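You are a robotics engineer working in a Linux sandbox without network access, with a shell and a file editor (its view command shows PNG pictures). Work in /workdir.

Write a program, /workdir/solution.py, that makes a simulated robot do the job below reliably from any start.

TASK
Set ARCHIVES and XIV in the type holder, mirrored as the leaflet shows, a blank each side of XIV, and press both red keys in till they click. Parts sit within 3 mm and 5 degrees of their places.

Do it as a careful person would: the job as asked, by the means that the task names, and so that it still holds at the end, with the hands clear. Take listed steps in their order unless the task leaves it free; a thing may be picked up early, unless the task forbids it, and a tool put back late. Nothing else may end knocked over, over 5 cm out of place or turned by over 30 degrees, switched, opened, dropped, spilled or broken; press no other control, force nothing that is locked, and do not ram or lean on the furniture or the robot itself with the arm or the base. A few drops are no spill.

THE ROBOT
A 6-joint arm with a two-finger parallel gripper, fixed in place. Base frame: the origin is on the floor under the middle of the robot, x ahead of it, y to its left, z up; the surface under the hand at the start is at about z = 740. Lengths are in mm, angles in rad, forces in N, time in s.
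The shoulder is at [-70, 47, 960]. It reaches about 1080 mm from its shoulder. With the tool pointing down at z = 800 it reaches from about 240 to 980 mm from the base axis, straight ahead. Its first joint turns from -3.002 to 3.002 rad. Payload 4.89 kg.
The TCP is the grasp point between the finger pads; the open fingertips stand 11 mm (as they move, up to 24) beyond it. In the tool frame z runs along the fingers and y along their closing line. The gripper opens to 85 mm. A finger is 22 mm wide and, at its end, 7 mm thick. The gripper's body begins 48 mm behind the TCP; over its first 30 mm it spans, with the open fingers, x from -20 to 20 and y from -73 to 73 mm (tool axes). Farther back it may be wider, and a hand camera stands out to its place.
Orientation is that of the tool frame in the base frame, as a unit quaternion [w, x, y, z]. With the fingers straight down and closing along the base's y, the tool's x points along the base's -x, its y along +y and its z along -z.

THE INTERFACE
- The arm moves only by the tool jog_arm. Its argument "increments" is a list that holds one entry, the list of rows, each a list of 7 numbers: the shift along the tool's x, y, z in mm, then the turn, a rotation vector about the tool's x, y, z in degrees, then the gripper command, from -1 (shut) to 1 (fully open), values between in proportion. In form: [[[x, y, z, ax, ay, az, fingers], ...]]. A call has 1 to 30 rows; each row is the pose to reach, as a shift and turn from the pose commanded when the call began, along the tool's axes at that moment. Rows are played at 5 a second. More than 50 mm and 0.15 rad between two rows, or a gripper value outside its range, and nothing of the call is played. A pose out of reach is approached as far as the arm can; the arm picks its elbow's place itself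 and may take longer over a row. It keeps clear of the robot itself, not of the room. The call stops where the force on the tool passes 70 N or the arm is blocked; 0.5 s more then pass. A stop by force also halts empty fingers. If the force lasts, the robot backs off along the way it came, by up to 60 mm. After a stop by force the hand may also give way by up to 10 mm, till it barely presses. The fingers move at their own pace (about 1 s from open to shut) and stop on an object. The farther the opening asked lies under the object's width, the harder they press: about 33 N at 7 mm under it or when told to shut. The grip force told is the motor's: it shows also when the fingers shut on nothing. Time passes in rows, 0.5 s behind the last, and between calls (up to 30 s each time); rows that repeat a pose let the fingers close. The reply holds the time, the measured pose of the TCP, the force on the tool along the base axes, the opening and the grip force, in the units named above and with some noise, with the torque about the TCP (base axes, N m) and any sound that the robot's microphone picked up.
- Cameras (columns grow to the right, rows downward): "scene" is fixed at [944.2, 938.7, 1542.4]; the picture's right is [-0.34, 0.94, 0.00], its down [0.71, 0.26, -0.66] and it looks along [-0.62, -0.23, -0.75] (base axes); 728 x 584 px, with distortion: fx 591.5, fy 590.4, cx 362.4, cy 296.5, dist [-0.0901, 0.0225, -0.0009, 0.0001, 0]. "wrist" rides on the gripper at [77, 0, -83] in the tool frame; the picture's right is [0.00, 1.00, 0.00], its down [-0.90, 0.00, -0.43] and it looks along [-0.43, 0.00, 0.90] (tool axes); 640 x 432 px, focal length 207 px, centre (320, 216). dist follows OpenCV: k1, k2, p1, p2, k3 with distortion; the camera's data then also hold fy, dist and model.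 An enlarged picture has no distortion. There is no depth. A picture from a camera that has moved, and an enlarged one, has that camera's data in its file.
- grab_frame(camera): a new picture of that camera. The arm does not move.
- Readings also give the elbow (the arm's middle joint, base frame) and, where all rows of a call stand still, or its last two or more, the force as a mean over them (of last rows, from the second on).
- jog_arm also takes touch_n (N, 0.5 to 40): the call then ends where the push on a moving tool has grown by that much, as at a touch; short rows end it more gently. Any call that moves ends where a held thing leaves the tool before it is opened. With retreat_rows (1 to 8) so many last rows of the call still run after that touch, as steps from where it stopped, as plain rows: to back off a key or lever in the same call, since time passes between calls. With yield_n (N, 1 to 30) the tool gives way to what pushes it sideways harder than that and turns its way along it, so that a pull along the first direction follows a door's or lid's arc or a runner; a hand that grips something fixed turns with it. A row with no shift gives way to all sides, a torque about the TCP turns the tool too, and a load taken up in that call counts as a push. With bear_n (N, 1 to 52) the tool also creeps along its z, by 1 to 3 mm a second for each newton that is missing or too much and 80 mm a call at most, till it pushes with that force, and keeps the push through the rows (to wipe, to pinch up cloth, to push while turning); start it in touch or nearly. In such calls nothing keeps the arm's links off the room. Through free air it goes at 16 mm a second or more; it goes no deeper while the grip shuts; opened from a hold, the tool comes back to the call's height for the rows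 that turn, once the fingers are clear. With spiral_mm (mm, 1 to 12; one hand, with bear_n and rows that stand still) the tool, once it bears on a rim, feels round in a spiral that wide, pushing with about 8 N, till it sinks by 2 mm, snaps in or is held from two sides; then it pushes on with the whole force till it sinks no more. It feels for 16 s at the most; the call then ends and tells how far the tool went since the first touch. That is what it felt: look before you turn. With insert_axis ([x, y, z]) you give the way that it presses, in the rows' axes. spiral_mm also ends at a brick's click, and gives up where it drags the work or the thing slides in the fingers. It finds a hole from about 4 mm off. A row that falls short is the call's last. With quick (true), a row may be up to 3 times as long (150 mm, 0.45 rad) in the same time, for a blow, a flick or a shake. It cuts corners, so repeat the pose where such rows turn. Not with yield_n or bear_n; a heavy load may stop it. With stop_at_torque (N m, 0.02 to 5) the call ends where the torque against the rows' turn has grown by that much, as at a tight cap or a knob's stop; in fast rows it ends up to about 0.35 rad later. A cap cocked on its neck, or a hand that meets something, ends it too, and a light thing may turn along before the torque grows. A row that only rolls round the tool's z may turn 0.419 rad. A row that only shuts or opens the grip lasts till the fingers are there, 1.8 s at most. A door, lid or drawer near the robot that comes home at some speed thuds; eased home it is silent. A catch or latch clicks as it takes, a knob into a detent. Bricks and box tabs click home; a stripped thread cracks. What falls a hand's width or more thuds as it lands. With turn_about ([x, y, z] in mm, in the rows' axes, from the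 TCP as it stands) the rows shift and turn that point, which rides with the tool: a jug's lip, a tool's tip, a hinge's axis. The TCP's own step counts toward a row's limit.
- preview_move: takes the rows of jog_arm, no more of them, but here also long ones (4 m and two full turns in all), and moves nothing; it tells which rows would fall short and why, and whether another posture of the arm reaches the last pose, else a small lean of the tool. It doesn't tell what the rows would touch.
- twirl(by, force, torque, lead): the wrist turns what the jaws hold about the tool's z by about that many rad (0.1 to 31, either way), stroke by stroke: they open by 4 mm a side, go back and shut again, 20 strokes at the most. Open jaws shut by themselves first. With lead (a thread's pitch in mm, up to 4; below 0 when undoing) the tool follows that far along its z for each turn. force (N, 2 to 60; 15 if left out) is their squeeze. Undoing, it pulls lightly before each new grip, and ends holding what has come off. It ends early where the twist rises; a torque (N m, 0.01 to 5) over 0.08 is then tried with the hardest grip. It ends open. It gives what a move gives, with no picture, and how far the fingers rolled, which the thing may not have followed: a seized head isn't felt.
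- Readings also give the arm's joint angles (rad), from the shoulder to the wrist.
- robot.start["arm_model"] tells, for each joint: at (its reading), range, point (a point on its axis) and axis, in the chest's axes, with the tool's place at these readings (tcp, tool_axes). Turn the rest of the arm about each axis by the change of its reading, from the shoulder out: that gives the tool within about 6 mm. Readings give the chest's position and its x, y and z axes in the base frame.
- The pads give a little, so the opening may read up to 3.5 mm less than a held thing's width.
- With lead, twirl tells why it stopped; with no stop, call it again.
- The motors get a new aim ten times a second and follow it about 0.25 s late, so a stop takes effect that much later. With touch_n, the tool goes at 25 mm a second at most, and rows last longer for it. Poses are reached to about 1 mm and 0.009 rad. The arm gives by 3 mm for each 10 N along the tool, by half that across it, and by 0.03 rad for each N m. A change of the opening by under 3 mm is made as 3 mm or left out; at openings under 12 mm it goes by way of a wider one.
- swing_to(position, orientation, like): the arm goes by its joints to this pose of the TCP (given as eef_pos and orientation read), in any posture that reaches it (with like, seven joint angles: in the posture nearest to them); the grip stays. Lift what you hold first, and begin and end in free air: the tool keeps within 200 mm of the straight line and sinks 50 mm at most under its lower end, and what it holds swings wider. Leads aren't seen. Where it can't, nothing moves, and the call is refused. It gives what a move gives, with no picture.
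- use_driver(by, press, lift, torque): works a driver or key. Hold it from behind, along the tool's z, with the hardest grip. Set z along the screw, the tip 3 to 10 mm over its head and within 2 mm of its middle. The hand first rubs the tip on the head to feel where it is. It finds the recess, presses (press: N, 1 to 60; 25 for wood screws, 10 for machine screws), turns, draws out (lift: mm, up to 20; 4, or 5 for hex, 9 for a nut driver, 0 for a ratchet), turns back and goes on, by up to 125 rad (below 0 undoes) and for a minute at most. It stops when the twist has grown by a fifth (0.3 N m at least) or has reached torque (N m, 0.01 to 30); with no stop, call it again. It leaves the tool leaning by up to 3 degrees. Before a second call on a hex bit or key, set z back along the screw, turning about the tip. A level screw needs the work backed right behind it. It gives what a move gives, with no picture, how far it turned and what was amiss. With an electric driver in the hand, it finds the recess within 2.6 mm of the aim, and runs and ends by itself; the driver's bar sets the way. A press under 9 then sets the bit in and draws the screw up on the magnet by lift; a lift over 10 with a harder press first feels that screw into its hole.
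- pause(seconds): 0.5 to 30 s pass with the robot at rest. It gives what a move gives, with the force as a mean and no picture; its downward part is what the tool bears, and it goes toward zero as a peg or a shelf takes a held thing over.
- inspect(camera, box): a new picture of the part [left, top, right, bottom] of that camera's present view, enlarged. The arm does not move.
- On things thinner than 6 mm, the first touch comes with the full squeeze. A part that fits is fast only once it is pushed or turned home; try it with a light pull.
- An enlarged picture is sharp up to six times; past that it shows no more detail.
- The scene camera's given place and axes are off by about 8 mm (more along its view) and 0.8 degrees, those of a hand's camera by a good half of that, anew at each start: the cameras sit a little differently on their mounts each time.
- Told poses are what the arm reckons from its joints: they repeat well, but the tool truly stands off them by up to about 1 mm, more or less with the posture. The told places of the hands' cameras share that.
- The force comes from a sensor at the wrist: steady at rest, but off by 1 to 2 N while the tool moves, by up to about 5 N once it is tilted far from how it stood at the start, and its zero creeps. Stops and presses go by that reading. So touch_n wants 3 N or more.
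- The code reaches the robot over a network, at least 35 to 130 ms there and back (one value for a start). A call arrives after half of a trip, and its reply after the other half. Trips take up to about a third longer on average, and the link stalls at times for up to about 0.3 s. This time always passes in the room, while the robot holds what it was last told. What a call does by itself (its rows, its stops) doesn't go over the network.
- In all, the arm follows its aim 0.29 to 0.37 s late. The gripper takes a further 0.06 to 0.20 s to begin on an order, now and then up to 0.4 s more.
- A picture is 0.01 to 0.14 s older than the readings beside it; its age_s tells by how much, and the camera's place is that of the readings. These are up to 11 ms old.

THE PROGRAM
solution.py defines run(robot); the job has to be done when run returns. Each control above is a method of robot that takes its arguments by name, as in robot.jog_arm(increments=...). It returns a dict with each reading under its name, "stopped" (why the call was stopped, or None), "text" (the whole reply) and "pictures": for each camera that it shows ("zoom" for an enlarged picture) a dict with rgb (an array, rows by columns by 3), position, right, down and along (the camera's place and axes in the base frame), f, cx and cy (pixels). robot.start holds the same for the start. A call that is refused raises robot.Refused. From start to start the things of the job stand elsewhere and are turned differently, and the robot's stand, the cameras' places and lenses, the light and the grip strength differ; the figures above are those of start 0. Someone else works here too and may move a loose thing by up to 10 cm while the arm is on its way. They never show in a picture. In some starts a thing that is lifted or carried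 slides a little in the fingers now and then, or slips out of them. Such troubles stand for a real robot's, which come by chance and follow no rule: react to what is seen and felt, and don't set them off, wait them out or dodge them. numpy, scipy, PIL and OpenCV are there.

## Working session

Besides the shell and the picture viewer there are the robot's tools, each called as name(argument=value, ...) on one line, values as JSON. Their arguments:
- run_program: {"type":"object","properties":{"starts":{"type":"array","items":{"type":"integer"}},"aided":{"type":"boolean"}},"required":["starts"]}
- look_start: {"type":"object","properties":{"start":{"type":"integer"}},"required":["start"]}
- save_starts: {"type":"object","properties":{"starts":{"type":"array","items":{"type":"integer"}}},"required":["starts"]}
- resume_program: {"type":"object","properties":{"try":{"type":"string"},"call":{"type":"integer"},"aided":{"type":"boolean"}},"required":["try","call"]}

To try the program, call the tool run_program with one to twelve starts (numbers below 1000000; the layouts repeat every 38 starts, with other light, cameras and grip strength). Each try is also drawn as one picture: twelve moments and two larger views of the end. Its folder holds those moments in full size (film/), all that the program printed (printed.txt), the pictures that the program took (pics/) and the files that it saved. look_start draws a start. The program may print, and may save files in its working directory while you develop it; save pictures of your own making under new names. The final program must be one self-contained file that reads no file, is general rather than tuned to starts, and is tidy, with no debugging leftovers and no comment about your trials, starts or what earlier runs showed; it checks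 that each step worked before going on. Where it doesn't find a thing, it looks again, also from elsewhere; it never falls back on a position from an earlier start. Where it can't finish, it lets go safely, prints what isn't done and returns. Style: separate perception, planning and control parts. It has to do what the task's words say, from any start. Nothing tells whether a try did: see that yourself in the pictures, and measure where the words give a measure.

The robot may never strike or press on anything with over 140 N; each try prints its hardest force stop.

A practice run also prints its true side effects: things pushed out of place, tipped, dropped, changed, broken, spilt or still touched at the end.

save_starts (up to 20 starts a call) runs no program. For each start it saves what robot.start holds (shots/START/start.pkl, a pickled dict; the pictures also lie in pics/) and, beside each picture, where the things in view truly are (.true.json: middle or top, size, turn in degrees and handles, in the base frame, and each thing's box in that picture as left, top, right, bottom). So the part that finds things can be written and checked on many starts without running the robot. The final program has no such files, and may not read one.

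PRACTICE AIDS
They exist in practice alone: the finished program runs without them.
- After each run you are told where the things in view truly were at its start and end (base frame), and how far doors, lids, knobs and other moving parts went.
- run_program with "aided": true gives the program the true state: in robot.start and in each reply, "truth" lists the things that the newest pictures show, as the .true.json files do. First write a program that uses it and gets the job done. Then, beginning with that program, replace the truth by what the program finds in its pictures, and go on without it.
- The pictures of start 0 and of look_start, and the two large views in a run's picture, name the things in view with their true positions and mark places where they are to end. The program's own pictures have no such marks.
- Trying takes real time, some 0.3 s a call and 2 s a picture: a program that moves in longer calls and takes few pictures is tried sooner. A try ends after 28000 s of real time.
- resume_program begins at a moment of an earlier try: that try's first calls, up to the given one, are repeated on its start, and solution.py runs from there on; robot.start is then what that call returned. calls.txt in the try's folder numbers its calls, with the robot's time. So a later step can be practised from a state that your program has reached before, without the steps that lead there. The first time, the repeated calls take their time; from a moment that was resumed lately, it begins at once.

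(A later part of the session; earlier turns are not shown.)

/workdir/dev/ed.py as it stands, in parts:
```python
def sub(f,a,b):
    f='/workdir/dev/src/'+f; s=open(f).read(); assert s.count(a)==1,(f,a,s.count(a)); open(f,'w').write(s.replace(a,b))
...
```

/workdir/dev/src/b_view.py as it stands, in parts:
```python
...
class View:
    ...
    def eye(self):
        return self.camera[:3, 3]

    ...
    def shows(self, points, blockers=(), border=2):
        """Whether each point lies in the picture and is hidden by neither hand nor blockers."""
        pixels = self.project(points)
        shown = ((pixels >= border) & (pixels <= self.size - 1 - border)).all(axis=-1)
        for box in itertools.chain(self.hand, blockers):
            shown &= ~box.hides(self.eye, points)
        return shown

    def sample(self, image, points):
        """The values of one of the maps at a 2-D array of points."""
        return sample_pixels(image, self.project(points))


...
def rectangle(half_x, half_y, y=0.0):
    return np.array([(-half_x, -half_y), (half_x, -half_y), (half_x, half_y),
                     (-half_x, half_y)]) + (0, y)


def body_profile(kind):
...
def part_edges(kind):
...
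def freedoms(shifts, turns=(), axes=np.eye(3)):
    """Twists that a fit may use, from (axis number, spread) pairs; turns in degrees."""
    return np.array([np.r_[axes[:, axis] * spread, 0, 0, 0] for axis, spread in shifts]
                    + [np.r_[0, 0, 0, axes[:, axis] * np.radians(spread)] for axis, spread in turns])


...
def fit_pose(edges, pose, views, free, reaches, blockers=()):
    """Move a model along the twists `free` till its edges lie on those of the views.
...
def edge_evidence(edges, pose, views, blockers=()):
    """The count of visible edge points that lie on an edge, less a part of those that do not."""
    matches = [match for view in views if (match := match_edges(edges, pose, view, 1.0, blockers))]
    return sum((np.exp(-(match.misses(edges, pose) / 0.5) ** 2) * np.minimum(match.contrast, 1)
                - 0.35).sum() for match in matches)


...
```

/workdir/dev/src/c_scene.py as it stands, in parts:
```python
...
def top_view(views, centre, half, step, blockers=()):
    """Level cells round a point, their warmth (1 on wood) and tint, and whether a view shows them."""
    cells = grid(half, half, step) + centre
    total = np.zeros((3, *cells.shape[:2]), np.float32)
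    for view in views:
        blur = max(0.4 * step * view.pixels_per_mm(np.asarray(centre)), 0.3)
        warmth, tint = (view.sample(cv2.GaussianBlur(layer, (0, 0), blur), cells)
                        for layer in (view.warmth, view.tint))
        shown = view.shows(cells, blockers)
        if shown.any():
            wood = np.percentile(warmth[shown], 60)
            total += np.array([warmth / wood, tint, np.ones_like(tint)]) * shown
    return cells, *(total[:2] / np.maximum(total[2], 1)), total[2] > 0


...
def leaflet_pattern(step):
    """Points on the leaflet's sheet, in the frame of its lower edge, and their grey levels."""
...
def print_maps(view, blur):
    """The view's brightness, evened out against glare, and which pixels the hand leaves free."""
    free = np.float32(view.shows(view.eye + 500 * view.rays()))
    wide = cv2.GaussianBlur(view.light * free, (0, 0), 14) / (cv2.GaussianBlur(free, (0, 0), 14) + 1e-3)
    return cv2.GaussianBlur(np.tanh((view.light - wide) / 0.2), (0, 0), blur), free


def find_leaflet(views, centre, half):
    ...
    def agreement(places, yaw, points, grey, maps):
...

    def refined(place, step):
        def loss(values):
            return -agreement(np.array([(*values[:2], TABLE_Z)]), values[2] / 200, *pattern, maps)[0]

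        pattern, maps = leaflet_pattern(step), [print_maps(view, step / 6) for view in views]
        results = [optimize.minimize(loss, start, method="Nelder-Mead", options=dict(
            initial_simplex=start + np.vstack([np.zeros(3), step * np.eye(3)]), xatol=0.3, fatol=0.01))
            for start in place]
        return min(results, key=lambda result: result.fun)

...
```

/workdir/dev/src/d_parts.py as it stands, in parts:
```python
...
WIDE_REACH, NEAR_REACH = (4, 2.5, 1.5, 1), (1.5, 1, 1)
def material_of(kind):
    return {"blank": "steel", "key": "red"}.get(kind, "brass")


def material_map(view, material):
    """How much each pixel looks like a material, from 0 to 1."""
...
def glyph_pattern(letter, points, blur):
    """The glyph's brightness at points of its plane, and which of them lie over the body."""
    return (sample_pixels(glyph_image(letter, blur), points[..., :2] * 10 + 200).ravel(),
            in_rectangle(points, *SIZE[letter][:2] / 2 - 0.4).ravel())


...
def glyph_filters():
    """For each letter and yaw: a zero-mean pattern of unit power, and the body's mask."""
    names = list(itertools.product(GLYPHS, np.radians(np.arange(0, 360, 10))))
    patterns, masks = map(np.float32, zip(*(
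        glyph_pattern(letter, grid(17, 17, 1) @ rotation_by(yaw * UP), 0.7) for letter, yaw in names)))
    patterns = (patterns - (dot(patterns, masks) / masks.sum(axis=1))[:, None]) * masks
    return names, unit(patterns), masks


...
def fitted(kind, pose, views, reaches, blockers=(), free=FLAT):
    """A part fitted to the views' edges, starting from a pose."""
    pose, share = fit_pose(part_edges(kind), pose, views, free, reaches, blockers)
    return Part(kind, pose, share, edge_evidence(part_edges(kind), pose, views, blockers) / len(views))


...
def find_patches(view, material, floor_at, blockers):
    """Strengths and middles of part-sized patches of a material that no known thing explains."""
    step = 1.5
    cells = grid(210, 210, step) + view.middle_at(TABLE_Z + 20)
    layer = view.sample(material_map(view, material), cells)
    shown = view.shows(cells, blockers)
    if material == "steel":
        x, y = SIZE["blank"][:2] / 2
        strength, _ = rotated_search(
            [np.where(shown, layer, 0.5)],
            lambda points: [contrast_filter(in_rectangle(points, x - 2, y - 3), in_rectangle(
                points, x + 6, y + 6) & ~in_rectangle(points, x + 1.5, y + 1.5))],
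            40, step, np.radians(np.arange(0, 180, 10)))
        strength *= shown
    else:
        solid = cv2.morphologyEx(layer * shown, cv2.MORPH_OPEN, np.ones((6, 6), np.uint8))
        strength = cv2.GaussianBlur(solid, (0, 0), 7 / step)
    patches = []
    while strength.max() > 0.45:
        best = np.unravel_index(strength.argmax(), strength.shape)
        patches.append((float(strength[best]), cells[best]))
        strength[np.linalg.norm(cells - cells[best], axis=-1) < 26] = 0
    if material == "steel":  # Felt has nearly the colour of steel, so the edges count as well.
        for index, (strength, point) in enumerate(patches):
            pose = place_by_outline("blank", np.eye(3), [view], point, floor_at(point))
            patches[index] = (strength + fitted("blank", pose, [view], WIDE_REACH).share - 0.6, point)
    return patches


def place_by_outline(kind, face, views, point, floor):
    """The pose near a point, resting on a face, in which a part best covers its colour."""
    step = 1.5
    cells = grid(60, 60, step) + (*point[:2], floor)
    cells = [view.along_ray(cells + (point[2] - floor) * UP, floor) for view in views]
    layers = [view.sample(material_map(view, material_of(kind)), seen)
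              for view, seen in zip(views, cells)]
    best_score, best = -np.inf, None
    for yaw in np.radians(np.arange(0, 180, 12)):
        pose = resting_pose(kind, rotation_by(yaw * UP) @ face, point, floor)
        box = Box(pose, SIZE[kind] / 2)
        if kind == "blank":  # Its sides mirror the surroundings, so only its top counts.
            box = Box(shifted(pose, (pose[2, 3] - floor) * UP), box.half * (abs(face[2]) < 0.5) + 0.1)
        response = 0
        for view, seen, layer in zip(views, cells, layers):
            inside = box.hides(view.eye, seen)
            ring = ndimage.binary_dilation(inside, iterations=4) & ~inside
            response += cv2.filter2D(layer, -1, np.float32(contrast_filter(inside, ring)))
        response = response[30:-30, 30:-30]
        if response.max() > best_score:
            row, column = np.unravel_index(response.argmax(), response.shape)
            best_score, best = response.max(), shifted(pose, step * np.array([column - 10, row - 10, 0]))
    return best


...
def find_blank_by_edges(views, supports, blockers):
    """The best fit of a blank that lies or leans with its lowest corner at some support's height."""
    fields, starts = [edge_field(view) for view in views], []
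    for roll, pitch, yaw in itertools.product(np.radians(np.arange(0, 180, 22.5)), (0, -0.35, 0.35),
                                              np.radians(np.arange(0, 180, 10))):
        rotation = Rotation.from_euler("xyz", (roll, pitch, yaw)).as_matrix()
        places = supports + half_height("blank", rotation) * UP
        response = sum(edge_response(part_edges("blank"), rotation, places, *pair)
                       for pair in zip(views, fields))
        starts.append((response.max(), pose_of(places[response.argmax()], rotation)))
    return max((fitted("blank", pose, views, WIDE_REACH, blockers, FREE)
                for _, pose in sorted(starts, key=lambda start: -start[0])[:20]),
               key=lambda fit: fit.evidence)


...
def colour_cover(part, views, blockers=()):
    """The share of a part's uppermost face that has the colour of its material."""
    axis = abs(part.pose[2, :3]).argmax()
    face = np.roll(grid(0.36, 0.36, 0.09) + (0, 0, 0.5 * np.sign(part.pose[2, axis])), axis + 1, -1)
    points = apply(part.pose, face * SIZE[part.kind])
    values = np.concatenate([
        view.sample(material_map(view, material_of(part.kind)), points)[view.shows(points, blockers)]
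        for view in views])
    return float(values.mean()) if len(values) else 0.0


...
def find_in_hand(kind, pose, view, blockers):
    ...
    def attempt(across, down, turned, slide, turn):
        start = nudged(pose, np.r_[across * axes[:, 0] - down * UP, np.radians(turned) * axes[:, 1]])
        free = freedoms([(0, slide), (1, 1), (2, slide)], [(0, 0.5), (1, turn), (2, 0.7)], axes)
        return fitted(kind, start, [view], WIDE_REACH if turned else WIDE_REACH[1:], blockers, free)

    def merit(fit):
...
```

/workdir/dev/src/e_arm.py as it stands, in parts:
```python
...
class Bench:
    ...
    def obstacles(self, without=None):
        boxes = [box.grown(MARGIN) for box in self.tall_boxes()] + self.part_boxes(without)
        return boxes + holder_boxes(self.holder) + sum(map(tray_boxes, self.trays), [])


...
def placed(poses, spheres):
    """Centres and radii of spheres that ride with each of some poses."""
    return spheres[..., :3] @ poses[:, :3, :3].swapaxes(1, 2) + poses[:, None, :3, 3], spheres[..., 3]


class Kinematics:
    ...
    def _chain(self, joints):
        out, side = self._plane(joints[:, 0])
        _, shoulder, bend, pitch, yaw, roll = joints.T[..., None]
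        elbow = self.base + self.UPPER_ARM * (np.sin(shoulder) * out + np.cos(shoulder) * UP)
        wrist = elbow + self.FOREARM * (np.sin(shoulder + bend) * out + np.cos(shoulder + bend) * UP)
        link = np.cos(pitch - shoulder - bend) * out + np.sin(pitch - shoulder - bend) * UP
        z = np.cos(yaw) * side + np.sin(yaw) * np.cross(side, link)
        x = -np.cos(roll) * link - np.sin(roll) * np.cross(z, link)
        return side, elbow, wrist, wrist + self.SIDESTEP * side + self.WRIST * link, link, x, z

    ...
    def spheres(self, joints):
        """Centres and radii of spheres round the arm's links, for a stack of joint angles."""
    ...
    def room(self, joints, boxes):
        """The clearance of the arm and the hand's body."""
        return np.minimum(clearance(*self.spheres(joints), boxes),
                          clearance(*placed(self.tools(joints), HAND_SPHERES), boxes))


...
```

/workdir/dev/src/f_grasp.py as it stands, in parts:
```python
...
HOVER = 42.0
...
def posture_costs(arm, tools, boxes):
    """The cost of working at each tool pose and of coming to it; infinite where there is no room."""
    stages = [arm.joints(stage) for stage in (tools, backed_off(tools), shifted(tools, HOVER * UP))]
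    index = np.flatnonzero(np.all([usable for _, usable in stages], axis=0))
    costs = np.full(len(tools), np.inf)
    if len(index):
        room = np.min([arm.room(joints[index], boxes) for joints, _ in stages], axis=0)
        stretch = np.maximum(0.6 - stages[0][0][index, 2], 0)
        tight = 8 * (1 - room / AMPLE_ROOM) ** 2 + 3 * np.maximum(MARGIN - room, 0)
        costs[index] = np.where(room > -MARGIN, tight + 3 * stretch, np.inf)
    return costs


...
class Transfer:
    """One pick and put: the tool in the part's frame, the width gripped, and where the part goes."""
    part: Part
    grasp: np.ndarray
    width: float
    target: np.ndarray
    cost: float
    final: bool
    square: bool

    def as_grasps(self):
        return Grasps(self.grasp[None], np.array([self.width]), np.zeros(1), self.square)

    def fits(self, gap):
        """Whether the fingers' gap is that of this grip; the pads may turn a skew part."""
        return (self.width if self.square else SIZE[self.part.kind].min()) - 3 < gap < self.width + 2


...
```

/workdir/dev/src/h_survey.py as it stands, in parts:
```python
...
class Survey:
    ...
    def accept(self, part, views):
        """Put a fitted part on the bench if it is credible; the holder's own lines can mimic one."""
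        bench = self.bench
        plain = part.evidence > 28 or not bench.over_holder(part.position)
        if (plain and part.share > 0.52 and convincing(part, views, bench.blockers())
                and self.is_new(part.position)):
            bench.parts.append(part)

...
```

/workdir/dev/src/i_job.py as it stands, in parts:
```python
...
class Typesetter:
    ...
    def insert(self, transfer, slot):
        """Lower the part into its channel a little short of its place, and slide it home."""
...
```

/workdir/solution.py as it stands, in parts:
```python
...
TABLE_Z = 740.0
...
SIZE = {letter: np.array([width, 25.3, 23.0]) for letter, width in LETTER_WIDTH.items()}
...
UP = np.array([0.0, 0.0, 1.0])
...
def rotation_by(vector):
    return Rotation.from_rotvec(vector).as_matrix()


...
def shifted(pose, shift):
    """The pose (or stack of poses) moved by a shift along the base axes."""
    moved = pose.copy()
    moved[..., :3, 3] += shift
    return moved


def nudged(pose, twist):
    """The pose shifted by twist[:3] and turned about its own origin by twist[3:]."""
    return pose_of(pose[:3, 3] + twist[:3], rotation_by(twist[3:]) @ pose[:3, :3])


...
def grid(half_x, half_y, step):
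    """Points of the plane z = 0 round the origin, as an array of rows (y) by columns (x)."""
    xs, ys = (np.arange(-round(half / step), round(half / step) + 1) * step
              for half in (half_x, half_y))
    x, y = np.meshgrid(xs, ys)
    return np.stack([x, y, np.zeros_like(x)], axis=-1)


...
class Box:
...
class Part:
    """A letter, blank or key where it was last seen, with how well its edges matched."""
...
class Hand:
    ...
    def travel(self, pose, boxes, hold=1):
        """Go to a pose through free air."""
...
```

```bash
cd /workdir/dev && cat src/i_job.py; cat x_trace.py
```

```text
# =================================================================================================
# The job
# =================================================================================================

MOST_STEPS_PER_SLOT, MOST_PRESS_FORCE = 20, 50.0


class Typesetter:
    """Brings the parts into the holder one by one, locks the lines, and checks each step."""

    def __init__(self, hand):
        self.hand, self.survey = hand, Survey(hand)
        self.bench = self.survey.bench
        self.locked = set()
        self.steps = Counter()

    def work(self):
        self.prepare()
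        for _ in range(3):
            self.fill(TYPE_SLOTS)
            misplaced = self.survey.proofread(self.bench.seated)
            if not misplaced:
                break
            for slot in misplaced:
                self.bench.unseat(slot)
            self.survey.scan(self.bench.holder[:3, 3])
        for slot in KEY_SLOTS:
            self.fill([slot])
            self.lock(slot)
        for slot in self.survey.proofread(self.bench.seated):
            del self.bench.seated[slot]

    def prepare(self):
        for last in (False, False, True):
            try:
                self.survey.find_bench()
                break
            except Trouble:
                if last:
                    raise
        for tray in self.bench.trays:
            self.survey.scan(tray[:3, 3])
        self.survey.search(self.bench.holder[:3, 3])

    def fill(self, slots):
        """Fill slots in their order; a line is given up at a slot that cannot be filled."""
        for line, index in slots:
            if index == 0 or (line, index - 1) in self.bench.seated:
                self.fill_slot((line, index))

    def fill_slot(self, slot):
        troubles, troubled = 0, False
        while slot not in self.bench.seated and self.steps[slot] < MOST_STEPS_PER_SLOT:
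            self.steps[slot] += 1
            try:
                if troubled:
                    self.recover(widely=troubles % 3 == 0)
                self.advance(slot)
                troubled = False
            except Trouble as trouble:
                print(f"Setting the {kind_at(slot)}: {trouble}.")
                troubles, troubled = troubles + 1, True
        if troubled:
            self.recover(widely=False)

    def advance(self, slot):
        """Make one transfer towards filling a slot, unless the right part is seen in it."""
        if self.adopt(slot):
            return
        transfer = plan_step(self.hand.arm, self.bench, slot)
        if transfer is None:
            self.steps[slot] += 4
            for part in self.bench.loose():
                if part.kind == kind_at(slot):
                    self.survey.scan(part.position, thorough=True)
            raise Trouble("none is found that can be gripped")
        if not self.approach(transfer):
            return
        try:
            self.grip(transfer)
            if transfer.final:
                self.insert(transfer, slot)
            else:
                self.put_down(transfer)
        except Trouble:
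            self.bench.failures.append(transfer)
            raise

    def adopt(self, slot):
        for part in self.bench.loose():
            if self.bench.in_place(part, slot):
                self.bench.seated[slot] = part
        return slot in self.bench.seated

    def recover(self, widely):
        """Empty the hand safely, and see anew what lies where the trouble was."""
        hand, survey = self.hand, self.survey
        where = hand.tool[:3, 3]
        if hand.held:
            hand.set_gap(0)
        if hand.held and hand.gap > SIZE["I"][0] / 2:
            if hand.tool[2, 3] < CRUISE_FLOOR + HOVER:
                hand.line(shifted(hand.tool, HOVER * UP), step=10)
            survey.find_holder_again()
            self.put_away()
        else:
            hand.let_go()
            survey.find_holder_again()
        if widely:
            survey.check_furniture()
        survey.scan(where)
        survey.search(where)

    def approach(self, transfer):
        """Bring the open fingers before a part; tells whether it lies as was planned for."""
        hand, bench, part = self.hand, self.bench, transfer.part
        planned = part.pose
        hand.gap_asked = transfer.width + APPROACH_PLAY
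        hand.travel(backed_off(part.pose @ transfer.grasp), bench.obstacles(), hold=2)
        if not self.survey.confirm(part, [hand.view(cube_corners(part.position, 32))]):
            bench.parts.remove(part)
            raise Trouble("the part is not where it was")
        distance, angle = offset(planned, part.pose)
        return distance < 3 and angle < 0.08

    def grip(self, transfer):
        hand, part = self.hand, transfer.part
        tool = part.pose @ transfer.grasp
        if abs(hand.gap - hand.gap_asked) > 1.5:
            hand.set_gap(hand.gap_asked)
        hand.line(backed_off(tool, 30))
        if hand.feel(tool) > 2.5:
            raise Trouble("the fingers met something")
        hand.set_gap(0)
        if not transfer.fits(hand.gap):
            raise Trouble("the fingers did not get the part")
        self.bench.parts.remove(part)
        # The pads turn the part square and draw it to their middle.
        transfer.grasp = transfer.grasp @ pose_of((inverse(tool) @ hand.tool)[:3, 3] * (1, 0, 1))
        hand.held = transfer
        if not hand.line(shifted(hand.tool, HOVER * UP), step=15):
            raise Trouble("the part did not come up")

    def sight_held_part(self, transfer):
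        """Take the part's pose between the fingers anew; gives the view."""
        hand, kind = self.hand, transfer.part.kind
        expected = hand.tool @ inverse(transfer.grasp)
        view = hand.view(cube_corners(expected[:3, 3] - 10 * UP, 45))
        found = find_in_hand(kind, expected, view, self.bench.blockers())
        if found is None or not transfer.fits(hand.gap):
            raise Trouble("the part is not in the hand as it was")
        transfer.grasp = inverse(found.pose) @ view.tool
        distance, angle = offset(expected, found.pose)
        if (distance > 2 or angle > 0.05) and not has_room(hand.arm, self.bench, transfer):
            raise Trouble("the part has slid too far in the fingers")
        return view

    def put_down(self, transfer):
        """Set the part on its work spot; where its pose in the hand is unsure, feel for the top."""
        hand, bench, part = self.hand, self.bench, transfer.part
        hand.travel(shifted(transfer.target @ transfer.grasp, HOVER * UP), bench.obstacles(), hold=2)
        if transfer.square:
            self.sight_held_part(transfer)
        down, doubt = transfer.target @ transfer.grasp, 2 if transfer.square else 8
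        if not hand.line(shifted(down, 30 * UP)):
            raise Trouble("the arm was stopped on its way")
        hand.feel(shifted(down, -doubt * UP), step=4)
        if hand.tool[2, 3] - down[2, 3] > 2 * doubt:
            bench.clutter.append(Box(transfer.target, SIZE[part.kind] / 2))
            raise Trouble("the part met something on its way down")
        part.pose = shifted(transfer.target, (hand.tool[:3, 3] - down[:3, 3]) * (1, 1, 0))
        bench.parts.append(part)
        hand.let_go()
        if not transfer.square:
            self.survey.scan(part.position)

    def put_away(self):
        """Put the held part down on a free spot, however it lies between the fingers."""
        hand, part = self.hand, self.hand.held.part
        part.pose = hand.tool @ inverse(hand.held.grasp)
        transfer = plan_aside(hand.arm, self.bench, part, hand.held.as_grasps())
        if transfer is None:
            raise Trouble("there is no spot to put the part down")
        hand.held = replace(transfer, square=False)
        self.put_down(hand.held)

    def insert(self, transfer, slot):
        """Lower the part into its channel a little short of its place, and slide it home."""
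        hand, survey, bench, part = self.hand, self.survey, self.bench, transfer.part
        home = inverse(bench.holder) @ transfer.target
        entry = shifted(home, entry_shift(part.kind))
        proud = KEY_TRAVEL if part.kind == "key" else 0.0

        def tool_at(place, *shift):
            return bench.holder @ shifted(place, shift) @ transfer.grasp

        def sight():
            if not survey.sight_holder(self.sight_held_part(transfer)):
                raise Trouble("the holder is not where it was")

        hand.travel(tool_at(entry, 0, 0, HOVER), bench.obstacles(), hold=2)
        sight()
        clicks = hand.clicks
        for aside in (0, 0, 0.7, -0.7, 1.4, -1.4):
            hand.line(tool_at(entry, 0, aside, CHANNEL_DEPTH + 6), step=5, hold=2, touch_n=5)
            sight()
            hand.line(tool_at(entry, 0, aside, CHANNEL_DEPTH + 2), step=2, hold=1, touch_n=6)
            hand.line(tool_at(entry, 0, aside, 0), step=3, hold=1, touch_n=6)
            if hand.tool[2, 3] - tool_at(entry, 0, 0, proud)[2, 3] < 2.5 or hand.clicks > clicks:
                break
        else:
            raise Trouble("the part does not go into the channel")
        if part.kind != "key":
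            hand.line(tool_at(home, 0.5, 0, 0.3), step=1.5, hold=1)
        elif hand.clicks > clicks:
            self.locked.add(slot)
        hand.let_go()
        part.pose = shifted(bench.place_of(slot), (slot not in self.locked) * proud * UP)
        bench.parts.append(part)
        bench.seated[slot] = part
        view = hand.view(cube_corners(part.position, 45))
        if not (survey.sight_holder(view) and survey.sight_seated(slot, view)):
            if survey.proofread([slot]):
                bench.unseat(slot)
                raise Trouble("the part is not seen in its place")

    def lock(self, slot):
        """Press a seated key with the shut fingers till it clicks."""
        hand, survey, bench = self.hand, self.survey, self.bench
        for attempt in range(3):
            if slot in self.locked or slot not in bench.seated:
                return
            try:
                if attempt:
                    survey.find_holder_again()
                hand.gap_asked = 0
                press = plan_press(hand.arm, hand.joints, bench, bench.seated[slot])
                hand.travel(shifted(press, HOVER * UP), bench.obstacles(), hold=4)
                press = inverse(bench.holder) @ press
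                if not survey.sight_holder(survey.view_holder()):
                    raise Trouble("the holder is not where it was")
                press = bench.holder @ press
                hand.line(shifted(press, 15 * UP), hold=1)
                if not hand.press_down(press, KEY_TRAVEL + 2, MOST_PRESS_FORCE):
                    raise Trouble("it did not click")
                self.locked.add(slot)
                bench.seated[slot].pose = bench.place_of(slot)
            except Trouble as trouble:
                print(f"Pressing a key: {trouble}.")

    def stand_clear(self):
        """Empty the hand and lift it well off the holder."""
        hand = self.hand
        if hand.held:
            try:
                self.put_away()
            except Trouble:
                hand.feel(shifted(hand.tool, (TABLE_Z - hand.tool[2, 3]) * UP))
        hand.let_go()
        if self.bench.holder is not None:
            self.survey.look(self.bench.holder[:3, 3], SCAN_DISTANCE)

    def left_undone(self):
        return ([f"{kind_at(slot)} in line {slot[0] + 1}" for slot in TYPE_SLOTS + KEY_SLOTS
                 if slot not in self.bench.seated]
                + [f"click of key {slot[0] + 1}" for slot in KEY_SLOTS if slot not in self.locked])


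def run(robot):
    setter = Typesetter(Hand(robot))
    for stage in (setter.work, setter.stand_clear):
        try:
            stage()
        except Exception as error:  # Whatever ends the work, the hand is still emptied and lifted.
            print(f"Stopped: {error}.")
    undone = setter.left_undone()
    print(f"Not done: {', '.join(undone)}." if undone else "Both lines are set and locked.")

# ---- development only ----
import pickle, traceback, time as _time, sys as _sys, io as _io
np.set_printoptions(suppress=True, precision=2, linewidth=200)
class Logged:
    def __init__(self, robot):
        self._r, self.start, self.Refused, self.log, self.tag = robot, robot.start, robot.Refused, [], ''
        self.last = robot.start; self.n = 0; self.truth = None; self.leant = []
    def __getattr__(self, name):
        def call(**kw):
            r = getattr(self._r, name)(**kw); self.n += 1
            if 'eef_pos' in r: self.last = r
            if r.get('truth'): self.truth = r['truth']
            for cam, p in (r.get('pictures') or {}).items():
                p = dict(p); p['rgb'] = cv2.imencode('.png', np.asarray(p['rgb']))[1]
                s = _state.get('setter'); b = s.bench; h = s.hand
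                self.log.append(dict(tag=self.tag, n=self.n, cam=cam, pic=p, truth=r.get('truth'), read={k: v for k, v in self.last.items() if k not in ('pictures', 'arm_model', 'truth')},
                                     holder=b.holder, parts=[(q.kind, q.pose) for q in b.parts], held=h.held and (h.held.part.kind, h.held.grasp)))
                print(f'      #{self.n} pic {len(self.log) - 1}')
            if name == 'jog_arm':
                extra = [l for l in r['text'].splitlines() if not any(l.startswith(k) for k in ('time_s', 'eef_pos', 'orientation', 'force', 'wrist_torque', 'finger_gap', 'grasp_force', 'joint angles', 'elbow', 'chest', 'mean force', 'joints allow'))]
                print(f"      #{self.n} t={r['time_s']:.0f} rows={len(kw['increments'][0])} {({k: v for k, v in kw.items() if k != 'increments'}) or ''} pos={r['eef_pos']} F={r['force']} gap={r['finger_gap']} {(r['stopped'] or '')[:70]} {' | '.join(extra)[:300]}")
                if 'leant' in r['text']: self.leant.append(self.n)
            return r
        return call
def _fmt(x):
    if isinstance(x, Part): return f"{x.kind}@{x.position.round(1)} yaw {np.degrees(yaw_of(x.pose)):.1f} up {x.pose[2,:3].round(2)} sh {x.share:.2f} ev {x.evidence:.0f}"
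    if isinstance(x, Transfer):
        lean = lambda T: round(np.degrees(np.arctan2(T[2, 0], -T[2, 2])))
        return f"T[{_fmt(x.part)} w{x.width} lean {lean(x.part.pose @ x.grasp)}>{lean(x.target @ x.grasp)} to {x.target[:3,3].round()} final {x.final} sq {x.square} c{x.cost:.1f}]"
    if isinstance(x, View): return 'view'
    if isinstance(x, np.ndarray): return str(x[:3, 3].round(1)) if x.shape == (4, 4) else str(x.round(1))
    if isinstance(x, (list, tuple)): return '(' + ','.join(map(_fmt, x[:6])) + ')' if not (x and isinstance(x[0], Box)) else 'boxes'
    if isinstance(x, float): return f'{x:.2f}'
    return str(x)[:40] if isinstance(x, (str, int, bool, type(None), np.bool_)) else ''
_state = {}
def _trace(owner, name, after=None, before=True):
    f = owner[name] if isinstance(owner, dict) else getattr(owner, name)
    def g(*a, **k):
        if before: print(f"{name}({', '.join(filter(None, map(_fmt, a)))})"); _state['robot'].tag = name
        try: r = f(*a, **k)
        except Trouble as e:
            print(f'!! {name}: {e}'); raise
        if after: print(f'   {name} ->', after(r, *a))
        return r
    if isinstance(owner, dict): owner[name] = g
    else: setattr(owner, name, g)
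def _rel(pose, ref):
    d = inverse(ref) @ pose
    return f"d={d[:3,3].round(2)} r={np.degrees(Rotation.from_matrix(d[:3,:3]).as_rotvec()).round(1)}"
for _n in ('advance', 'approach', 'grip', 'insert', 'put_down', 'put_away', 'recover', 'lock', 'stand_clear'): _trace(Typesetter, _n)
for _n in ('search', 'examine', 'find_holder_again'): _trace(Survey, _n)
_trace(Survey, 'proofread', lambda r, *a: r)
_trace(Survey, 'scan', lambda r, s, *a: ' '.join(p.kind for p in s.bench.loose()) + ' missing ' + str(s.bench.missing()))
_trace(Survey, 'find_bench', lambda r, s: f"mount {_rel(s.hand.mount, s.hand.told_mount)} holder {_fmt(s.bench.holder)} {np.degrees(yaw_of(s.bench.holder)):.1f} leaflet {_fmt(s.bench.leaflet)} trays {_fmt(s.bench.trays)} clutter {len(s.bench.clutter)}")
_trace(globals(), 'identify', lambda r, *a: _fmt(r), False)
_trace(globals(), 'calibrate_mount', lambda r, *a: '%.2f' % r[2], False)
_trace(globals(), 'find_again', lambda r, p, *a: f'{p.kind} None' if r is None else f'{p.kind} {_rel(r.pose, p.pose)} sh {r.share:.2f}', False)
_trace(globals(), 'find_in_hand', lambda r, k, pose, *a: None if r is None else f'{_rel(r.pose, pose)} sh {r.share:.2f}', False)
_trace(globals(), 'plan_look', None, False); _trace(globals(), 'plan_way', None, False)
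_sh = Survey.sight_holder
def _sight(self, view):
    b = self.bench; old = b.holder; bl = b.part_boxes() + self.hand.held_boxes(view.tool)
    pose, share = fit_pose(holder_edges(), old, [view], LEVEL, WIDE_REACH, bl)
    r = _sh(self, view)
    print('   holder', r, _rel(b.holder if r else pose, old), 'sh %.2f' % share); return r
Survey.sight_holder = _sight
_line = Hand.line
def _l(self, pose, *a, **k):
    r = _line(self, pose, *a, **k); print('         err(tool)', _rel(self.tool, pose)); return r
Hand.line = _l
_init = Typesetter.__init__
def _i(self, hand): _init(self, hand); _state['setter'] = self
Typesetter.__init__ = _i
def _judge(things):
    things = things['things'] if isinstance(things, dict) else things
    h = [t for t in things if 'holder' in t['name']][0]; H = level_pose((*h['centre'][:2], 758), np.radians(h['yaw'])); out = []
    for slot in TYPE_SLOTS + KEY_SLOTS:
        k = kind_at(slot); P = H @ place_in_line(*slot)
        c = [t for t in things if (f'letter {k.lower()} ' if len(k) == 1 else k) in t['name']]
        if not c: out.append(f'{k}:unseen'); continue
        t = min(c, key=lambda t: np.linalg.norm(np.array(t['centre']) - P[:3, 3])); d = apply(inverse(P), t['centre'])
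        a = (t['yaw'] - h['yaw'] + 90) % 360 - 90; a = a - 180 if k in SAME_BOTH_WAYS and a > 90 else a
        bad = np.linalg.norm(d) > 2.5 or abs(a) > 3 or t['tilt'] > 3
        out.append(f'{k}:BAD{d.round(1)},{a:.0f},{t["tilt"]:.0f}' if bad else f'{k}:{d[0]:.1f}')
    return ' '.join(out)
_run = run
def run(robot):
    robot = _state['robot'] = Logged(robot); t0 = _time.process_time(); out = _sys.stdout; _sys.stdout = f = open('trace.txt', 'w', buffering=1)
    try: _run(robot)
    except Exception: traceback.print_exc(file=f)
    finally:
        s = _state['setter']; b = s.bench
        if robot.truth:
            robot.grab_frame(camera='wrist'); print('JUDGE', _judge(robot.truth))
        print('END CPU', round(_time.process_time() - t0), 'calls', robot.n, 'pics', len(robot.log), 't', robot.last['time_s'], 'leant', robot.leant[:12])
        f.close(); _sys.stdout = out
        print('\n'.join(f'{n}x ' * (n > 1) + l for l, n in Counter(l[:300] for l in open('trace.txt').read().splitlines() if l.startswith(('Setting', 'Pressing', 'Stopped', 'Not done', 'Both', 'JUDGE', 'END', 'Traceback', '  File')) or 'Error' in l).items()))
        pickle.dump(dict(log=robot.log, mount=s.hand.mount, base=s.hand.arm.base, bench=(b.holder, b.leaflet, b.trays, [(c.pose, c.half) for c in b.clutter]), parts=[(p.kind, p.pose) for p in b.parts]), open('log.pkl', 'wb'))
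```

```bash
cd /workdir/dev && cp -r src src_bak_022 && cat > /tmp/e1.py <<'EOF'
import sys; sys.path.insert(0,'/workdir/dev')
from ed import *
sub('b_view.py','''    return np.array([np.r_[axes[:, axis] * spread, 0, 0, 0] for axis, spread in shifts]
                    + [np.r_[0, 0, 0, axes[:, axis] * np.radians(spread)] for axis, spread in turns])
''','''    return np.array(
        [np.r_[axes[:, axis] * spread, 0, 0, 0] for axis, spread in shifts]
        + [np.r_[0, 0, 0, axes[:, axis] * np.radians(spread)] for axis, spread in turns])
''')
sub('c_scene.py','"""Level cells round a point, their warmth (1 on wood) and tint, and whether a view shows them."""','"""Level cells round a point, their warmth (1 on wood) and tint, and whether they are seen."""')
sub('c_scene.py','''    wide = cv2.GaussianBlur(view.light * free, (0, 0), 14) / (cv2.GaussianBlur(free, (0, 0), 14) + 1e-3)
    return cv2.GaussianBlur(np.tanh((view.light - wide) / 0.2), (0, 0), blur), free
''','''    total, weight = (cv2.GaussianBlur(layer, (0, 0), 14) for layer in (view.light * free, free))
    evened = view.light - total / (weight + 1e-3)
    return cv2.GaussianBlur(np.tanh(evened / 0.2), (0, 0), blur), free
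''')
sub('c_scene.py','''    def refined(place, step):
        def loss(values):
            return -agreement(np.array([(*values[:2], TABLE_Z)]), values[2] / 200, *pattern, maps)[0]

        pattern, maps = leaflet_pattern(step), [print_maps(view, step / 6) for view in views]
        results = [optimize.minimize(loss, start, method="Nelder-Mead", options=dict(
            initial_simplex=start + np.vstack([np.zeros(3), step * np.eye(3)]), xatol=0.3, fatol=0.01))
            for start in place]
''','''    def refined(starts, step):
        def loss(values):
            place = np.array([(*values[:2], TABLE_Z)])
            return -agreement(place, values[2] / 200, *pattern, maps)[0]

        pattern, maps = leaflet_pattern(step), [print_maps(view, step / 6) for view in views]
        simplex = np.vstack([np.zeros(3), step * np.eye(3)])
        results = [optimize.minimize(loss, start, method="Nelder-Mead", options=dict(
            initial_simplex=start + simplex, xatol=0.3, fatol=0.01)) for start in starts]
''')
sub('d_parts.py','''    patterns, masks = map(np.float32, zip(*(
        glyph_pattern(letter, grid(17, 17, 1) @ rotation_by(yaw * UP), 0.7) for letter, yaw in names)))
''','''    drawn = [glyph_pattern(letter, grid(17, 17, 1) @ rotation_by(yaw * UP), 0.7)
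             for letter, yaw in names]
    patterns, masks = map(np.float32, zip(*drawn))
''')
sub('d_parts.py','''    pose, share = fit_pose(part_edges(kind), pose, views, free, reaches, blockers)
    return Part(kind, pose, share, edge_evidence(part_edges(kind), pose, views, blockers) / len(views))
''','''    edges = part_edges(kind)
    pose, share = fit_pose(edges, pose, views, free, reaches, blockers)
    return Part(kind, pose, share, edge_evidence(edges, pose, views, blockers) / len(views))
''')
sub('d_parts.py','''            patches[index] = (strength + fitted("blank", pose, [view], WIDE_REACH).share - 0.6, point)
''','''            share = fitted("blank", pose, [view], WIDE_REACH).share
            patches[index] = (strength + share - 0.6, point)
''')
sub('d_parts.py','''            box = Box(shifted(pose, (pose[2, 3] - floor) * UP), box.half * (abs(face[2]) < 0.5) + 0.1)
''','''            top = shifted(pose, (pose[2, 3] - floor) * UP)
            box = Box(top, box.half * (abs(face[2]) < 0.5) + 0.1)
''')
sub('d_parts.py','''            best_score, best = response.max(), shifted(pose, step * np.array([column - 10, row - 10, 0]))
''','''            shift = step * np.array([column - 10, row - 10, 0])
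            best_score, best = response.max(), shifted(pose, shift)
''')
sub('d_parts.py','"""The best fit of a blank that lies or leans with its lowest corner at some support\'s height."""','"""The best fit of a blank that lies or leans with its lowest corner at a support\'s height."""')
sub('d_parts.py','''    values = np.concatenate([
        view.sample(material_map(view, material_of(part.kind)), points)[view.shows(points, blockers)]
        for view in views])
''','''    material = material_of(part.kind)
    values = np.concatenate([
        view.sample(material_map(view, material), points)[view.shows(points, blockers)]
        for view in views])
''')
sub('d_parts.py','''        start = nudged(pose, np.r_[across * axes[:, 0] - down * UP, np.radians(turned) * axes[:, 1]])
''','''        twist = np.r_[across * axes[:, 0] - down * UP, np.radians(turned) * axes[:, 1]]
''')
sub('d_parts.py','''        return fitted(kind, start, [view], WIDE_REACH if turned else WIDE_REACH[1:], blockers, free)
''','''        reaches = WIDE_REACH if turned else WIDE_REACH[1:]
        return fitted(kind, nudged(pose, twist), [view], reaches, blockers, free)
''')
sub('e_arm.py','''    return spheres[..., :3] @ poses[:, :3, :3].swapaxes(1, 2) + poses[:, None, :3, 3], spheres[..., 3]
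''','''    turned = spheres[..., :3] @ poses[:, :3, :3].swapaxes(1, 2)
    return turned + poses[:, None, :3, 3], spheres[..., 3]
''')
sub('e_arm.py','''        wrist = elbow + self.FOREARM * (np.sin(shoulder + bend) * out + np.cos(shoulder + bend) * UP)
        link = np.cos(pitch - shoulder - bend) * out + np.sin(pitch - shoulder - bend) * UP
''','''        slope = shoulder + bend
        wrist = elbow + self.FOREARM * (np.sin(slope) * out + np.cos(slope) * UP)
        link = np.cos(pitch - slope) * out + np.sin(pitch - slope) * UP
''')
sub('f_grasp.py','"""The cost of working at each tool pose and of coming to it; infinite where there is no room."""','"""The cost of working at each tool pose and of coming to it; infinite without room."""')
sub('f_grasp.py','"""One pick and put: the tool in the part\'s frame, the width gripped, and where the part goes."""','"""One pick and put: the tool in the part\'s frame, the width gripped, and the part\'s target."""')
sub('f_grasp.py','''        return (self.width if self.square else SIZE[self.part.kind].min()) - 3 < gap < self.width + 2
''','''        narrowest = self.width if self.square else SIZE[self.part.kind].min()
        return narrowest - 3 < gap < self.width + 2
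''')
sub('h_survey.py','"""Put a fitted part on the bench if it is credible; the holder\'s own lines can mimic one."""','"""Put a fitted part on the bench if it is credible; the holder\'s lines can mimic one."""')
sub('i_job.py','''        hand.travel(shifted(transfer.target @ transfer.grasp, HOVER * UP), bench.obstacles(), hold=2)
''','''        above = shifted(transfer.target @ transfer.grasp, HOVER * UP)
        hand.travel(above, bench.obstacles(), hold=2)
''')
EOF
python3 /tmp/e1.py && awk 'length>100{print FILENAME":"FNR}' src/*.py; python3 build.py final && python3 -c "import ast;ast.parse(open('/workdir/solution.py').read())" && awk 'length>100{print FILENAME":"FNR}' /workdir/solution.py; python3 -m pyflakes /workdir/solution.py; python3 -c "import lib"
```

```text
python3.13: No module named pyflakes
```

run_program(starts=[25,26,27,28,29,30])

```text
start 25: the program ran to its end; ended at 625 s after 364 calls; force stops 0; side effects: none; picture: runs/023_start25/film.png
truly, at the start (base frame, mm): type holder middle [449.0, 705.0, 749.0], turned -102.0 degrees; letter a type middle [741.0, 583.0, 757.0], turned -23.0 degrees; letter r type middle [655.0, 685.0, 757.0], turned 180.0 degrees; letter c type middle [636.0, 588.0, 757.0], turned -110.0 degrees; letter h type middle [720.0, 630.0, 757.0], turned 180.0 degrees; letter i type middle [677.0, 601.0, 757.0], turned -52.0 degrees; letter v type middle [175.0, 617.0, 757.0], turned 140.0 degrees; letter e type middle [639.0, 646.0, 757.0], turned 2.0 degrees; letter s type middle [590.0, 685.0, 757.0], turned 180.0 degrees; blank spacer middle [185.0, 685.0, 755.0], turned 180.0 degrees; letter x type middle [42.0, 625.0, 757.0], turned 33.0 degrees; letter i type middle [556.0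, 660.0, 757.0], turned -173.0 degrees; letter v type middle [126.0, 603.0, 757.0], turned -146.0 degrees; blank spacer middle [85.0, 685.0, 755.0], turned 180.0 degrees; red locking key middle [85.0, 638.0, 753.0], turned -27.0 degrees; red locking key middle [225.0, 646.0, 753.0], turned -95.0 degrees
truly, at the end (base frame, mm): type holder middle [449.0, 705.0, 749.0], turned -102.0 degrees; letter a type middle [457.0, 623.0, 760.0], turned -102.0 degrees; letter r type middle [461.0, 646.0, 760.0], turned -102.0 degrees; letter c type middle [466.0, 667.0, 760.0], turned -102.0 degrees; letter h type middle [470.0, 689.0, 760.0], turned -102.0 degrees; letter i type middle [423.0, 701.0, 760.0], turned -102.0 degrees; letter v type middle [427.0, 719.0, 760.0], turned -102.0 degrees; letter e type middle [482.0, 746.0, 760.0], turned -102.0 degrees; letter s type middle [485.0, 764.0, 760.0], turned -102.0 degrees; blank spacer middle [434.0, 755.0, 758.0], turned 78.0 degrees; letter x type middle [420.0, 684.0, 760.0], turned -102.0 degrees; letter i type middle [475.0, 707.0, 760.0], turned -102.0 degrees; letter v type middle [477.0, 724.0, 760.0], turned -102.0 degrees; blank spacer middle [412.0, 647.0, 758.0], turned 78.0 degrees; red locking key middle [489.0, 780.0, 762.0], turned -102.0 degrees; red locking key middle [441.0, 790.0, 762.0], turned -101.0 degrees
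Both lines are set and locked.

start 26: the program ran to its end; ended at 396 s after 261 calls; force stops 0; side effects: none; picture: runs/023_start26/film.png
truly, at the start (base frame, mm): type holder middle [435.0, 771.0, 749.0], turned -30.0 degrees; letter a type middle [770.0, 625.0, 757.0], turned 180.0 degrees; letter r type middle [705.0, 735.0, 757.0], turned 180.0 degrees; letter c type middle [705.0, 625.0, 757.0], turned 180.0 degrees; letter h type middle [770.0, 680.0, 757.0], turned 180.0 degrees; letter i type middle [705.0, 680.0, 757.0], turned 180.0 degrees; letter v type middle [147.0, 640.0, 757.0], turned 15.0 degrees; letter e type middle [621.0, 646.0, 757.0], turned -22.0 degrees; letter s type middle [615.0, 728.0, 757.0], turned -6.0 degrees; blank spacer middle [230.0, 736.0, 755.0], turned 176.0 degrees; letter x type middle [92.0, 634.0, 757.0], turned 176.0 degrees; letter i type middle [662.0, 678.0, 757.0], turned -144.0 degrees; letter v type middle [99.0, 676.0, 757.0], turned -110.0 degrees; blank spacer middle [130.0, 742.0, 755.0], turned 176.0 degrees; red locking key middle [248.0, 667.0, 753.0], turned 5.0 degrees; red locking key middle [141.0, 686.0, 759.0], turned 176.0 degrees
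truly, at the end (base frame, mm): type holder middle [435.0, 771.0, 749.0], turned -30.0 degrees; letter a type middle [513.0, 752.0, 760.0], turned -30.0 degrees; letter r type middle [705.0, 735.0, 757.0], turned 180.0 degrees; letter c type middle [705.0, 625.0, 757.0], turned 180.0 degrees; letter h type middle [770.0, 680.0, 757.0], turned 180.0 degrees; letter i type middle [705.0, 680.0, 757.0], turned 180.0 degrees; letter v type middle [147.0, 640.0, 757.0], turned 15.0 degrees; letter e type middle [621.0, 646.0, 757.0], turned -22.0 degrees; letter s type middle [615.0, 728.0, 757.0], turned -6.0 degrees; blank spacer middle [382.0, 774.0, 758.0], turned 149.0 degrees; letter x type middle [445.0, 737.0, 760.0], turned -31.0 degrees; letter i type middle [429.0, 746.0, 760.0], turned -31.0 degrees; letter v type middle [414.0, 754.0, 760.0], turned -31.0 degrees; blank spacer middle [477.0, 717.0, 758.0], turned 149.0 degrees; red locking key middle [248.0, 667.0, 753.0], turned 3.0 degrees; red locking key middle [352.0, 791.0, 762.0], turned -31.0 degrees
Setting the R: none is found that can be gripped.
Setting the R: none is found that can be gripped.
Setting the R: none is found that can be gripped.
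Setting the R: none is found that can be gripped.
Not done: R in line 1, C in line 1, H in line 1, I in line 1, V in line 1, E in line 1, S in line 1, key in line 1, click of key 1.

start 27: the program ran to its end; ended at 582 s after 358 calls; force stops 0; side effects: none; picture: runs/023_start27/film.png
truly, at the start (base frame, mm): type holder middle [331.0, 721.0, 749.0], turned -114.0 degrees; letter a type middle [644.0, 567.0, 757.0], turned 129.0 degrees; letter r type middle [605.0, 685.0, 757.0], turned 180.0 degrees; letter c type middle [641.0, 619.0, 757.0], turned 175.0 degrees; letter h type middle [573.0, 623.0, 757.0], turned -177.0 degrees; letter i type middle [605.0, 630.0, 757.0], turned 180.0 degrees; letter v type middle [164.0, 641.0, 757.0], turned 141.0 degrees; letter e type middle [540.0, 575.0, 757.0], turned 180.0 degrees; letter s type middle [511.0, 674.0, 757.0], turned -61.0 degrees; blank spacer middle [135.0, 685.0, 755.0], turned 180.0 degrees; letter x type middle [4.0, 575.0, 757.0], turned 180.0 degrees; letter i type middle [531.0, 620.0, 757.0], turned -123.0 degrees; letter v type middle [58.0, 575.0, 757.0], turned 180.0 degrees; blank spacer middle [35.0, 685.0, 755.0], turned 180.0 degrees; red locking key middle [124.0, 590.0, 753.0], turned -20.0 degrees; red locking key middle [35.0, 644.0, 753.0], turned 102.0 degrees
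truly, at the end (base frame, mm): type holder middle [331.0, 721.0, 749.0], turned -114.0 degrees; letter a type middle [323.0, 639.0, 760.0], turned -114.0 degrees; letter r type middle [331.0, 661.0, 760.0], turned -114.0 degrees; letter c type middle [341.0, 681.0, 760.0], turned -114.0 degrees; letter h type middle [349.0, 702.0, 760.0], turned -113.0 degrees; letter i type middle [356.0, 719.0, 760.0], turned -113.0 degrees; letter v type middle [363.0, 735.0, 760.0], turned -113.0 degrees; letter e type middle [372.0, 755.0, 760.0], turned -113.0 degrees; letter s type middle [379.0, 771.0, 760.0], turned -114.0 degrees; blank spacer middle [283.0, 672.0, 758.0], turned 66.0 degrees; letter x type middle [298.0, 707.0, 760.0], turned -114.0 degrees; letter i type middle [306.0, 723.0, 760.0], turned -114.0 degrees; letter v type middle [312.0, 739.0, 760.0], turned -114.0 degrees; blank spacer middle [328.0, 774.0, 758.0], turned 66.0 degrees; red locking key middle [386.0, 787.0, 762.0], turned -114.0 degrees; red locking key middle [341.0, 806.0, 762.0], turned -114.0 degrees
Both lines are set and locked.

start 28: the program ran to its end; ended at 712 s after 398 calls; force stops 0; side effects: none; picture: runs/023_start28/film.png
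truly, at the start (base frame, mm): type holder middle [343.0, 764.0, 749.0], turned -68.0 degrees; letter a type middle [670.0, 675.0, 757.0], turned 180.0 degrees; letter r type middle [605.0, 785.0, 757.0], turned 180.0 degrees; letter c type middle [605.0, 675.0, 757.0], turned 180.0 degrees; letter h type middle [670.0, 730.0, 757.0], turned 180.0 degrees; letter i type middle [605.0, 730.0, 757.0], turned 180.0 degrees; letter v type middle [18.0, 740.0, 757.0], turned 43.0 degrees; letter e type middle [540.0, 675.0, 757.0], turned 180.0 degrees; letter s type middle [511.0, 719.0, 757.0], turned 172.0 degrees; blank spacer middle [135.0, 785.0, 755.0], turned 180.0 degrees; letter x type middle [4.0, 675.0, 757.0], turned 180.0 degrees; letter i type middle [536.0, 798.0, 757.0], turned -123.0 degrees; letter v type middle [58.0, 675.0, 757.0], turned 180.0 degrees; blank spacer middle [35.0, 785.0, 755.0], turned 180.0 degrees; red locking key middle [85.0, 735.0, 753.0], turned 129.0 degrees; red locking key middle [170.0, 741.0, 753.0], turned -104.0 degrees
truly, at the end (base frame, mm): type holder middle [343.0, 764.0, 749.0], turned -68.0 degrees; letter a type middle [395.0, 701.0, 760.0], turned -68.0 degrees; letter r type middle [386.0, 723.0, 760.0], turned -68.0 degrees; letter c type middle [377.0, 743.0, 760.0], turned -68.0 degrees; letter h type middle [369.0, 764.0, 760.0], turned -68.0 degrees; letter i type middle [362.0, 781.0, 760.0], turned 112.0 degrees; letter v type middle [355.0, 797.0, 760.0], turned -68.0 degrees; letter e type middle [348.0, 817.0, 760.0], turned -68.0 degrees; letter s type middle [341.0, 834.0, 760.0], turned -69.0 degrees; blank spacer middle [303.0, 799.0, 758.0], turned 112.0 degrees; letter x type middle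 [330.0, 731.0, 760.0], turned -68.0 degrees; letter i type middle [323.0, 747.0, 760.0], turned 112.0 degrees; letter v type middle [316.0, 764.0, 760.0], turned -68.0 degrees; blank spacer middle [344.0, 696.0, 758.0], turned -68.0 degrees; red locking key middle [335.0, 850.0, 762.0], turned -69.0 degrees; red locking key middle [289.0, 831.0, 762.0], turned -68.0 degrees
Both lines are set and locked.

start 29: the program ran to its end; ended at 793 s after 440 calls; force stops 0; side effects: none; picture: runs/023_start29/film.png
truly, at the start (base frame, mm): type holder middle [683.0, 302.0, 749.0], turned 40.0 degrees; letter a type middle [845.0, -32.0, 757.0], turned 135.0 degrees; letter r type middle [877.0, 92.0, 757.0], turned 135.0 degrees; letter c type middle [776.0, 47.0, 757.0], turned 147.0 degrees; letter h type middle [823.0, 62.0, 757.0], turned -128.0 degrees; letter i type middle [817.0, 6.0, 757.0], turned 147.0 degrees; letter v type middle [409.0, 411.0, 757.0], turned 89.0 degrees; letter e type middle [735.0, 86.0, 757.0], turned -36.0 degrees; letter s type middle [938.0, -53.0, 748.0], turned -47.0 degrees; blank spacer middle [544.0, 424.0, 755.0], turned 135.0 degrees; letter x type middle [530.0, 344.0, 757.0], turned 127.0 degrees; letter i type middle [902.0, 13.0, 757.0], turned 59.0 degrees; letter v type middle [447.0, 445.0, 757.0], turned 45.0 degrees; blank spacer middle [474.0, 495.0, 755.0], turned 135.0 degrees; red locking key middle [466.0, 411.0, 753.0], turned -130.0 degrees; red locking key middle [395.0, 474.0, 753.0], turned -69.0 degrees
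truly, at the end (base frame, mm): type holder middle [683.0, 302.0, 749.0], turned 40.0 degrees; letter a type middle [728.0, 371.0, 760.0], turned 40.0 degrees; letter r type middle [710.0, 356.0, 760.0], turned 40.0 degrees; letter c type middle [694.0, 342.0, 760.0], turned 40.0 degrees; letter h type middle [676.0, 328.0, 760.0], turned 40.0 degrees; letter i type middle [705.0, 289.0, 760.0], turned -140.0 degrees; letter v type middle [648.0, 305.0, 760.0], turned 40.0 degrees; letter e type middle [632.0, 291.0, 760.0], turned 40.0 degrees; letter s type middle [618.0, 279.0, 760.0], turned 40.0 degrees; blank spacer middle [748.0, 324.0, 758.0], turned 40.0 degrees; letter x type middle [719.0, 300.0, 760.0], turned 40.0 degrees; letter i type middle [662.0, 316.0, 760.0], turned -140.0 degrees; letter v type middle [692.0, 278.0, 760.0], turned 39.0 degrees; blank spacer middle [663.0, 254.0, 758.0], turned 40.0 degrees; red locking key middle [605.0, 269.0, 762.0], turned 40.0 degrees; red locking key middle [636.0, 231.0, 762.0], turned 40.0 degrees
Setting the A: the part did not come up.
Setting the C: the arm was stopped on its way.
Both lines are set and locked.

start 30: the program ran to its end; ended at 653 s after 402 calls; force stops 0; side effects: none; picture: runs/023_start30/film.png
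truly, at the start (base frame, mm): type holder middle [364.0, 774.0, 749.0], turned -126.0 degrees; letter a type middle [507.0, 681.0, 757.0], turned -180.0 degrees; letter r type middle [675.0, 570.0, 757.0], turned -116.0 degrees; letter c type middle [605.0, 575.0, 757.0], turned -180.0 degrees; letter h type middle [670.0, 630.0, 757.0], turned -180.0 degrees; letter i type middle [605.0, 630.0, 757.0], turned 180.0 degrees; letter v type middle [143.0, 616.0, 757.0], turned 169.0 degrees; letter e type middle [520.0, 572.0, 757.0], turned -41.0 degrees; letter s type middle [560.0, 685.0, 757.0], turned -33.0 degrees; blank spacer middle [84.0, 684.0, 755.0], turned 148.0 degrees; letter x type middle [-19.0, 611.0, 757.0], turned 88.0 degrees; letter i type middle [540.0, 630.0, 757.0], turned -180.0 degrees; letter v type middle [33.0, 576.0, 757.0], turned 179.0 degrees; blank spacer middle [12.0, 687.0, 755.0], turned 179.0 degrees; red locking key middle [96.0, 630.0, 759.0], turned 179.0 degrees; red locking key middle [155.0, 693.0, 753.0], turned 57.0 degrees
truly, at the end (base frame, mm): type holder middle [364.0, 774.0, 749.0], turned -126.0 degrees; letter a type middle [338.0, 696.0, 760.0], turned -126.0 degrees; letter r type middle [352.0, 715.0, 760.0], turned -126.0 degrees; letter c type middle [364.0, 733.0, 760.0], turned -126.0 degrees; letter h type middle [377.0, 751.0, 760.0], turned -126.0 degrees; letter i type middle [339.0, 782.0, 760.0], turned 54.0 degrees; letter v type middle [399.0, 780.0, 760.0], turned -126.0 degrees; letter e type middle [411.0, 798.0, 760.0], turned -126.0 degrees; letter s type middle [422.0, 812.0, 760.0], turned -126.0 degrees; blank spacer middle [307.0, 737.0, 758.0], turned -126.0 degrees; letter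 x type middle [329.0, 767.0, 760.0], turned -126.0 degrees; letter i type middle [388.0, 766.0, 760.0], turned 54.0 degrees; letter v type middle [350.0, 796.0, 760.0], turned -126.0 degrees; blank spacer middle [372.0, 827.0, 758.0], turned 54.0 degrees; red locking key middle [432.0, 826.0, 762.0], turned -125.0 degrees; red locking key middle [392.0, 855.0, 762.0], turned -126.0 degrees
Setting the E: the part did not come up.
Setting the key: the part did not come up.
Both lines are set and locked.
```

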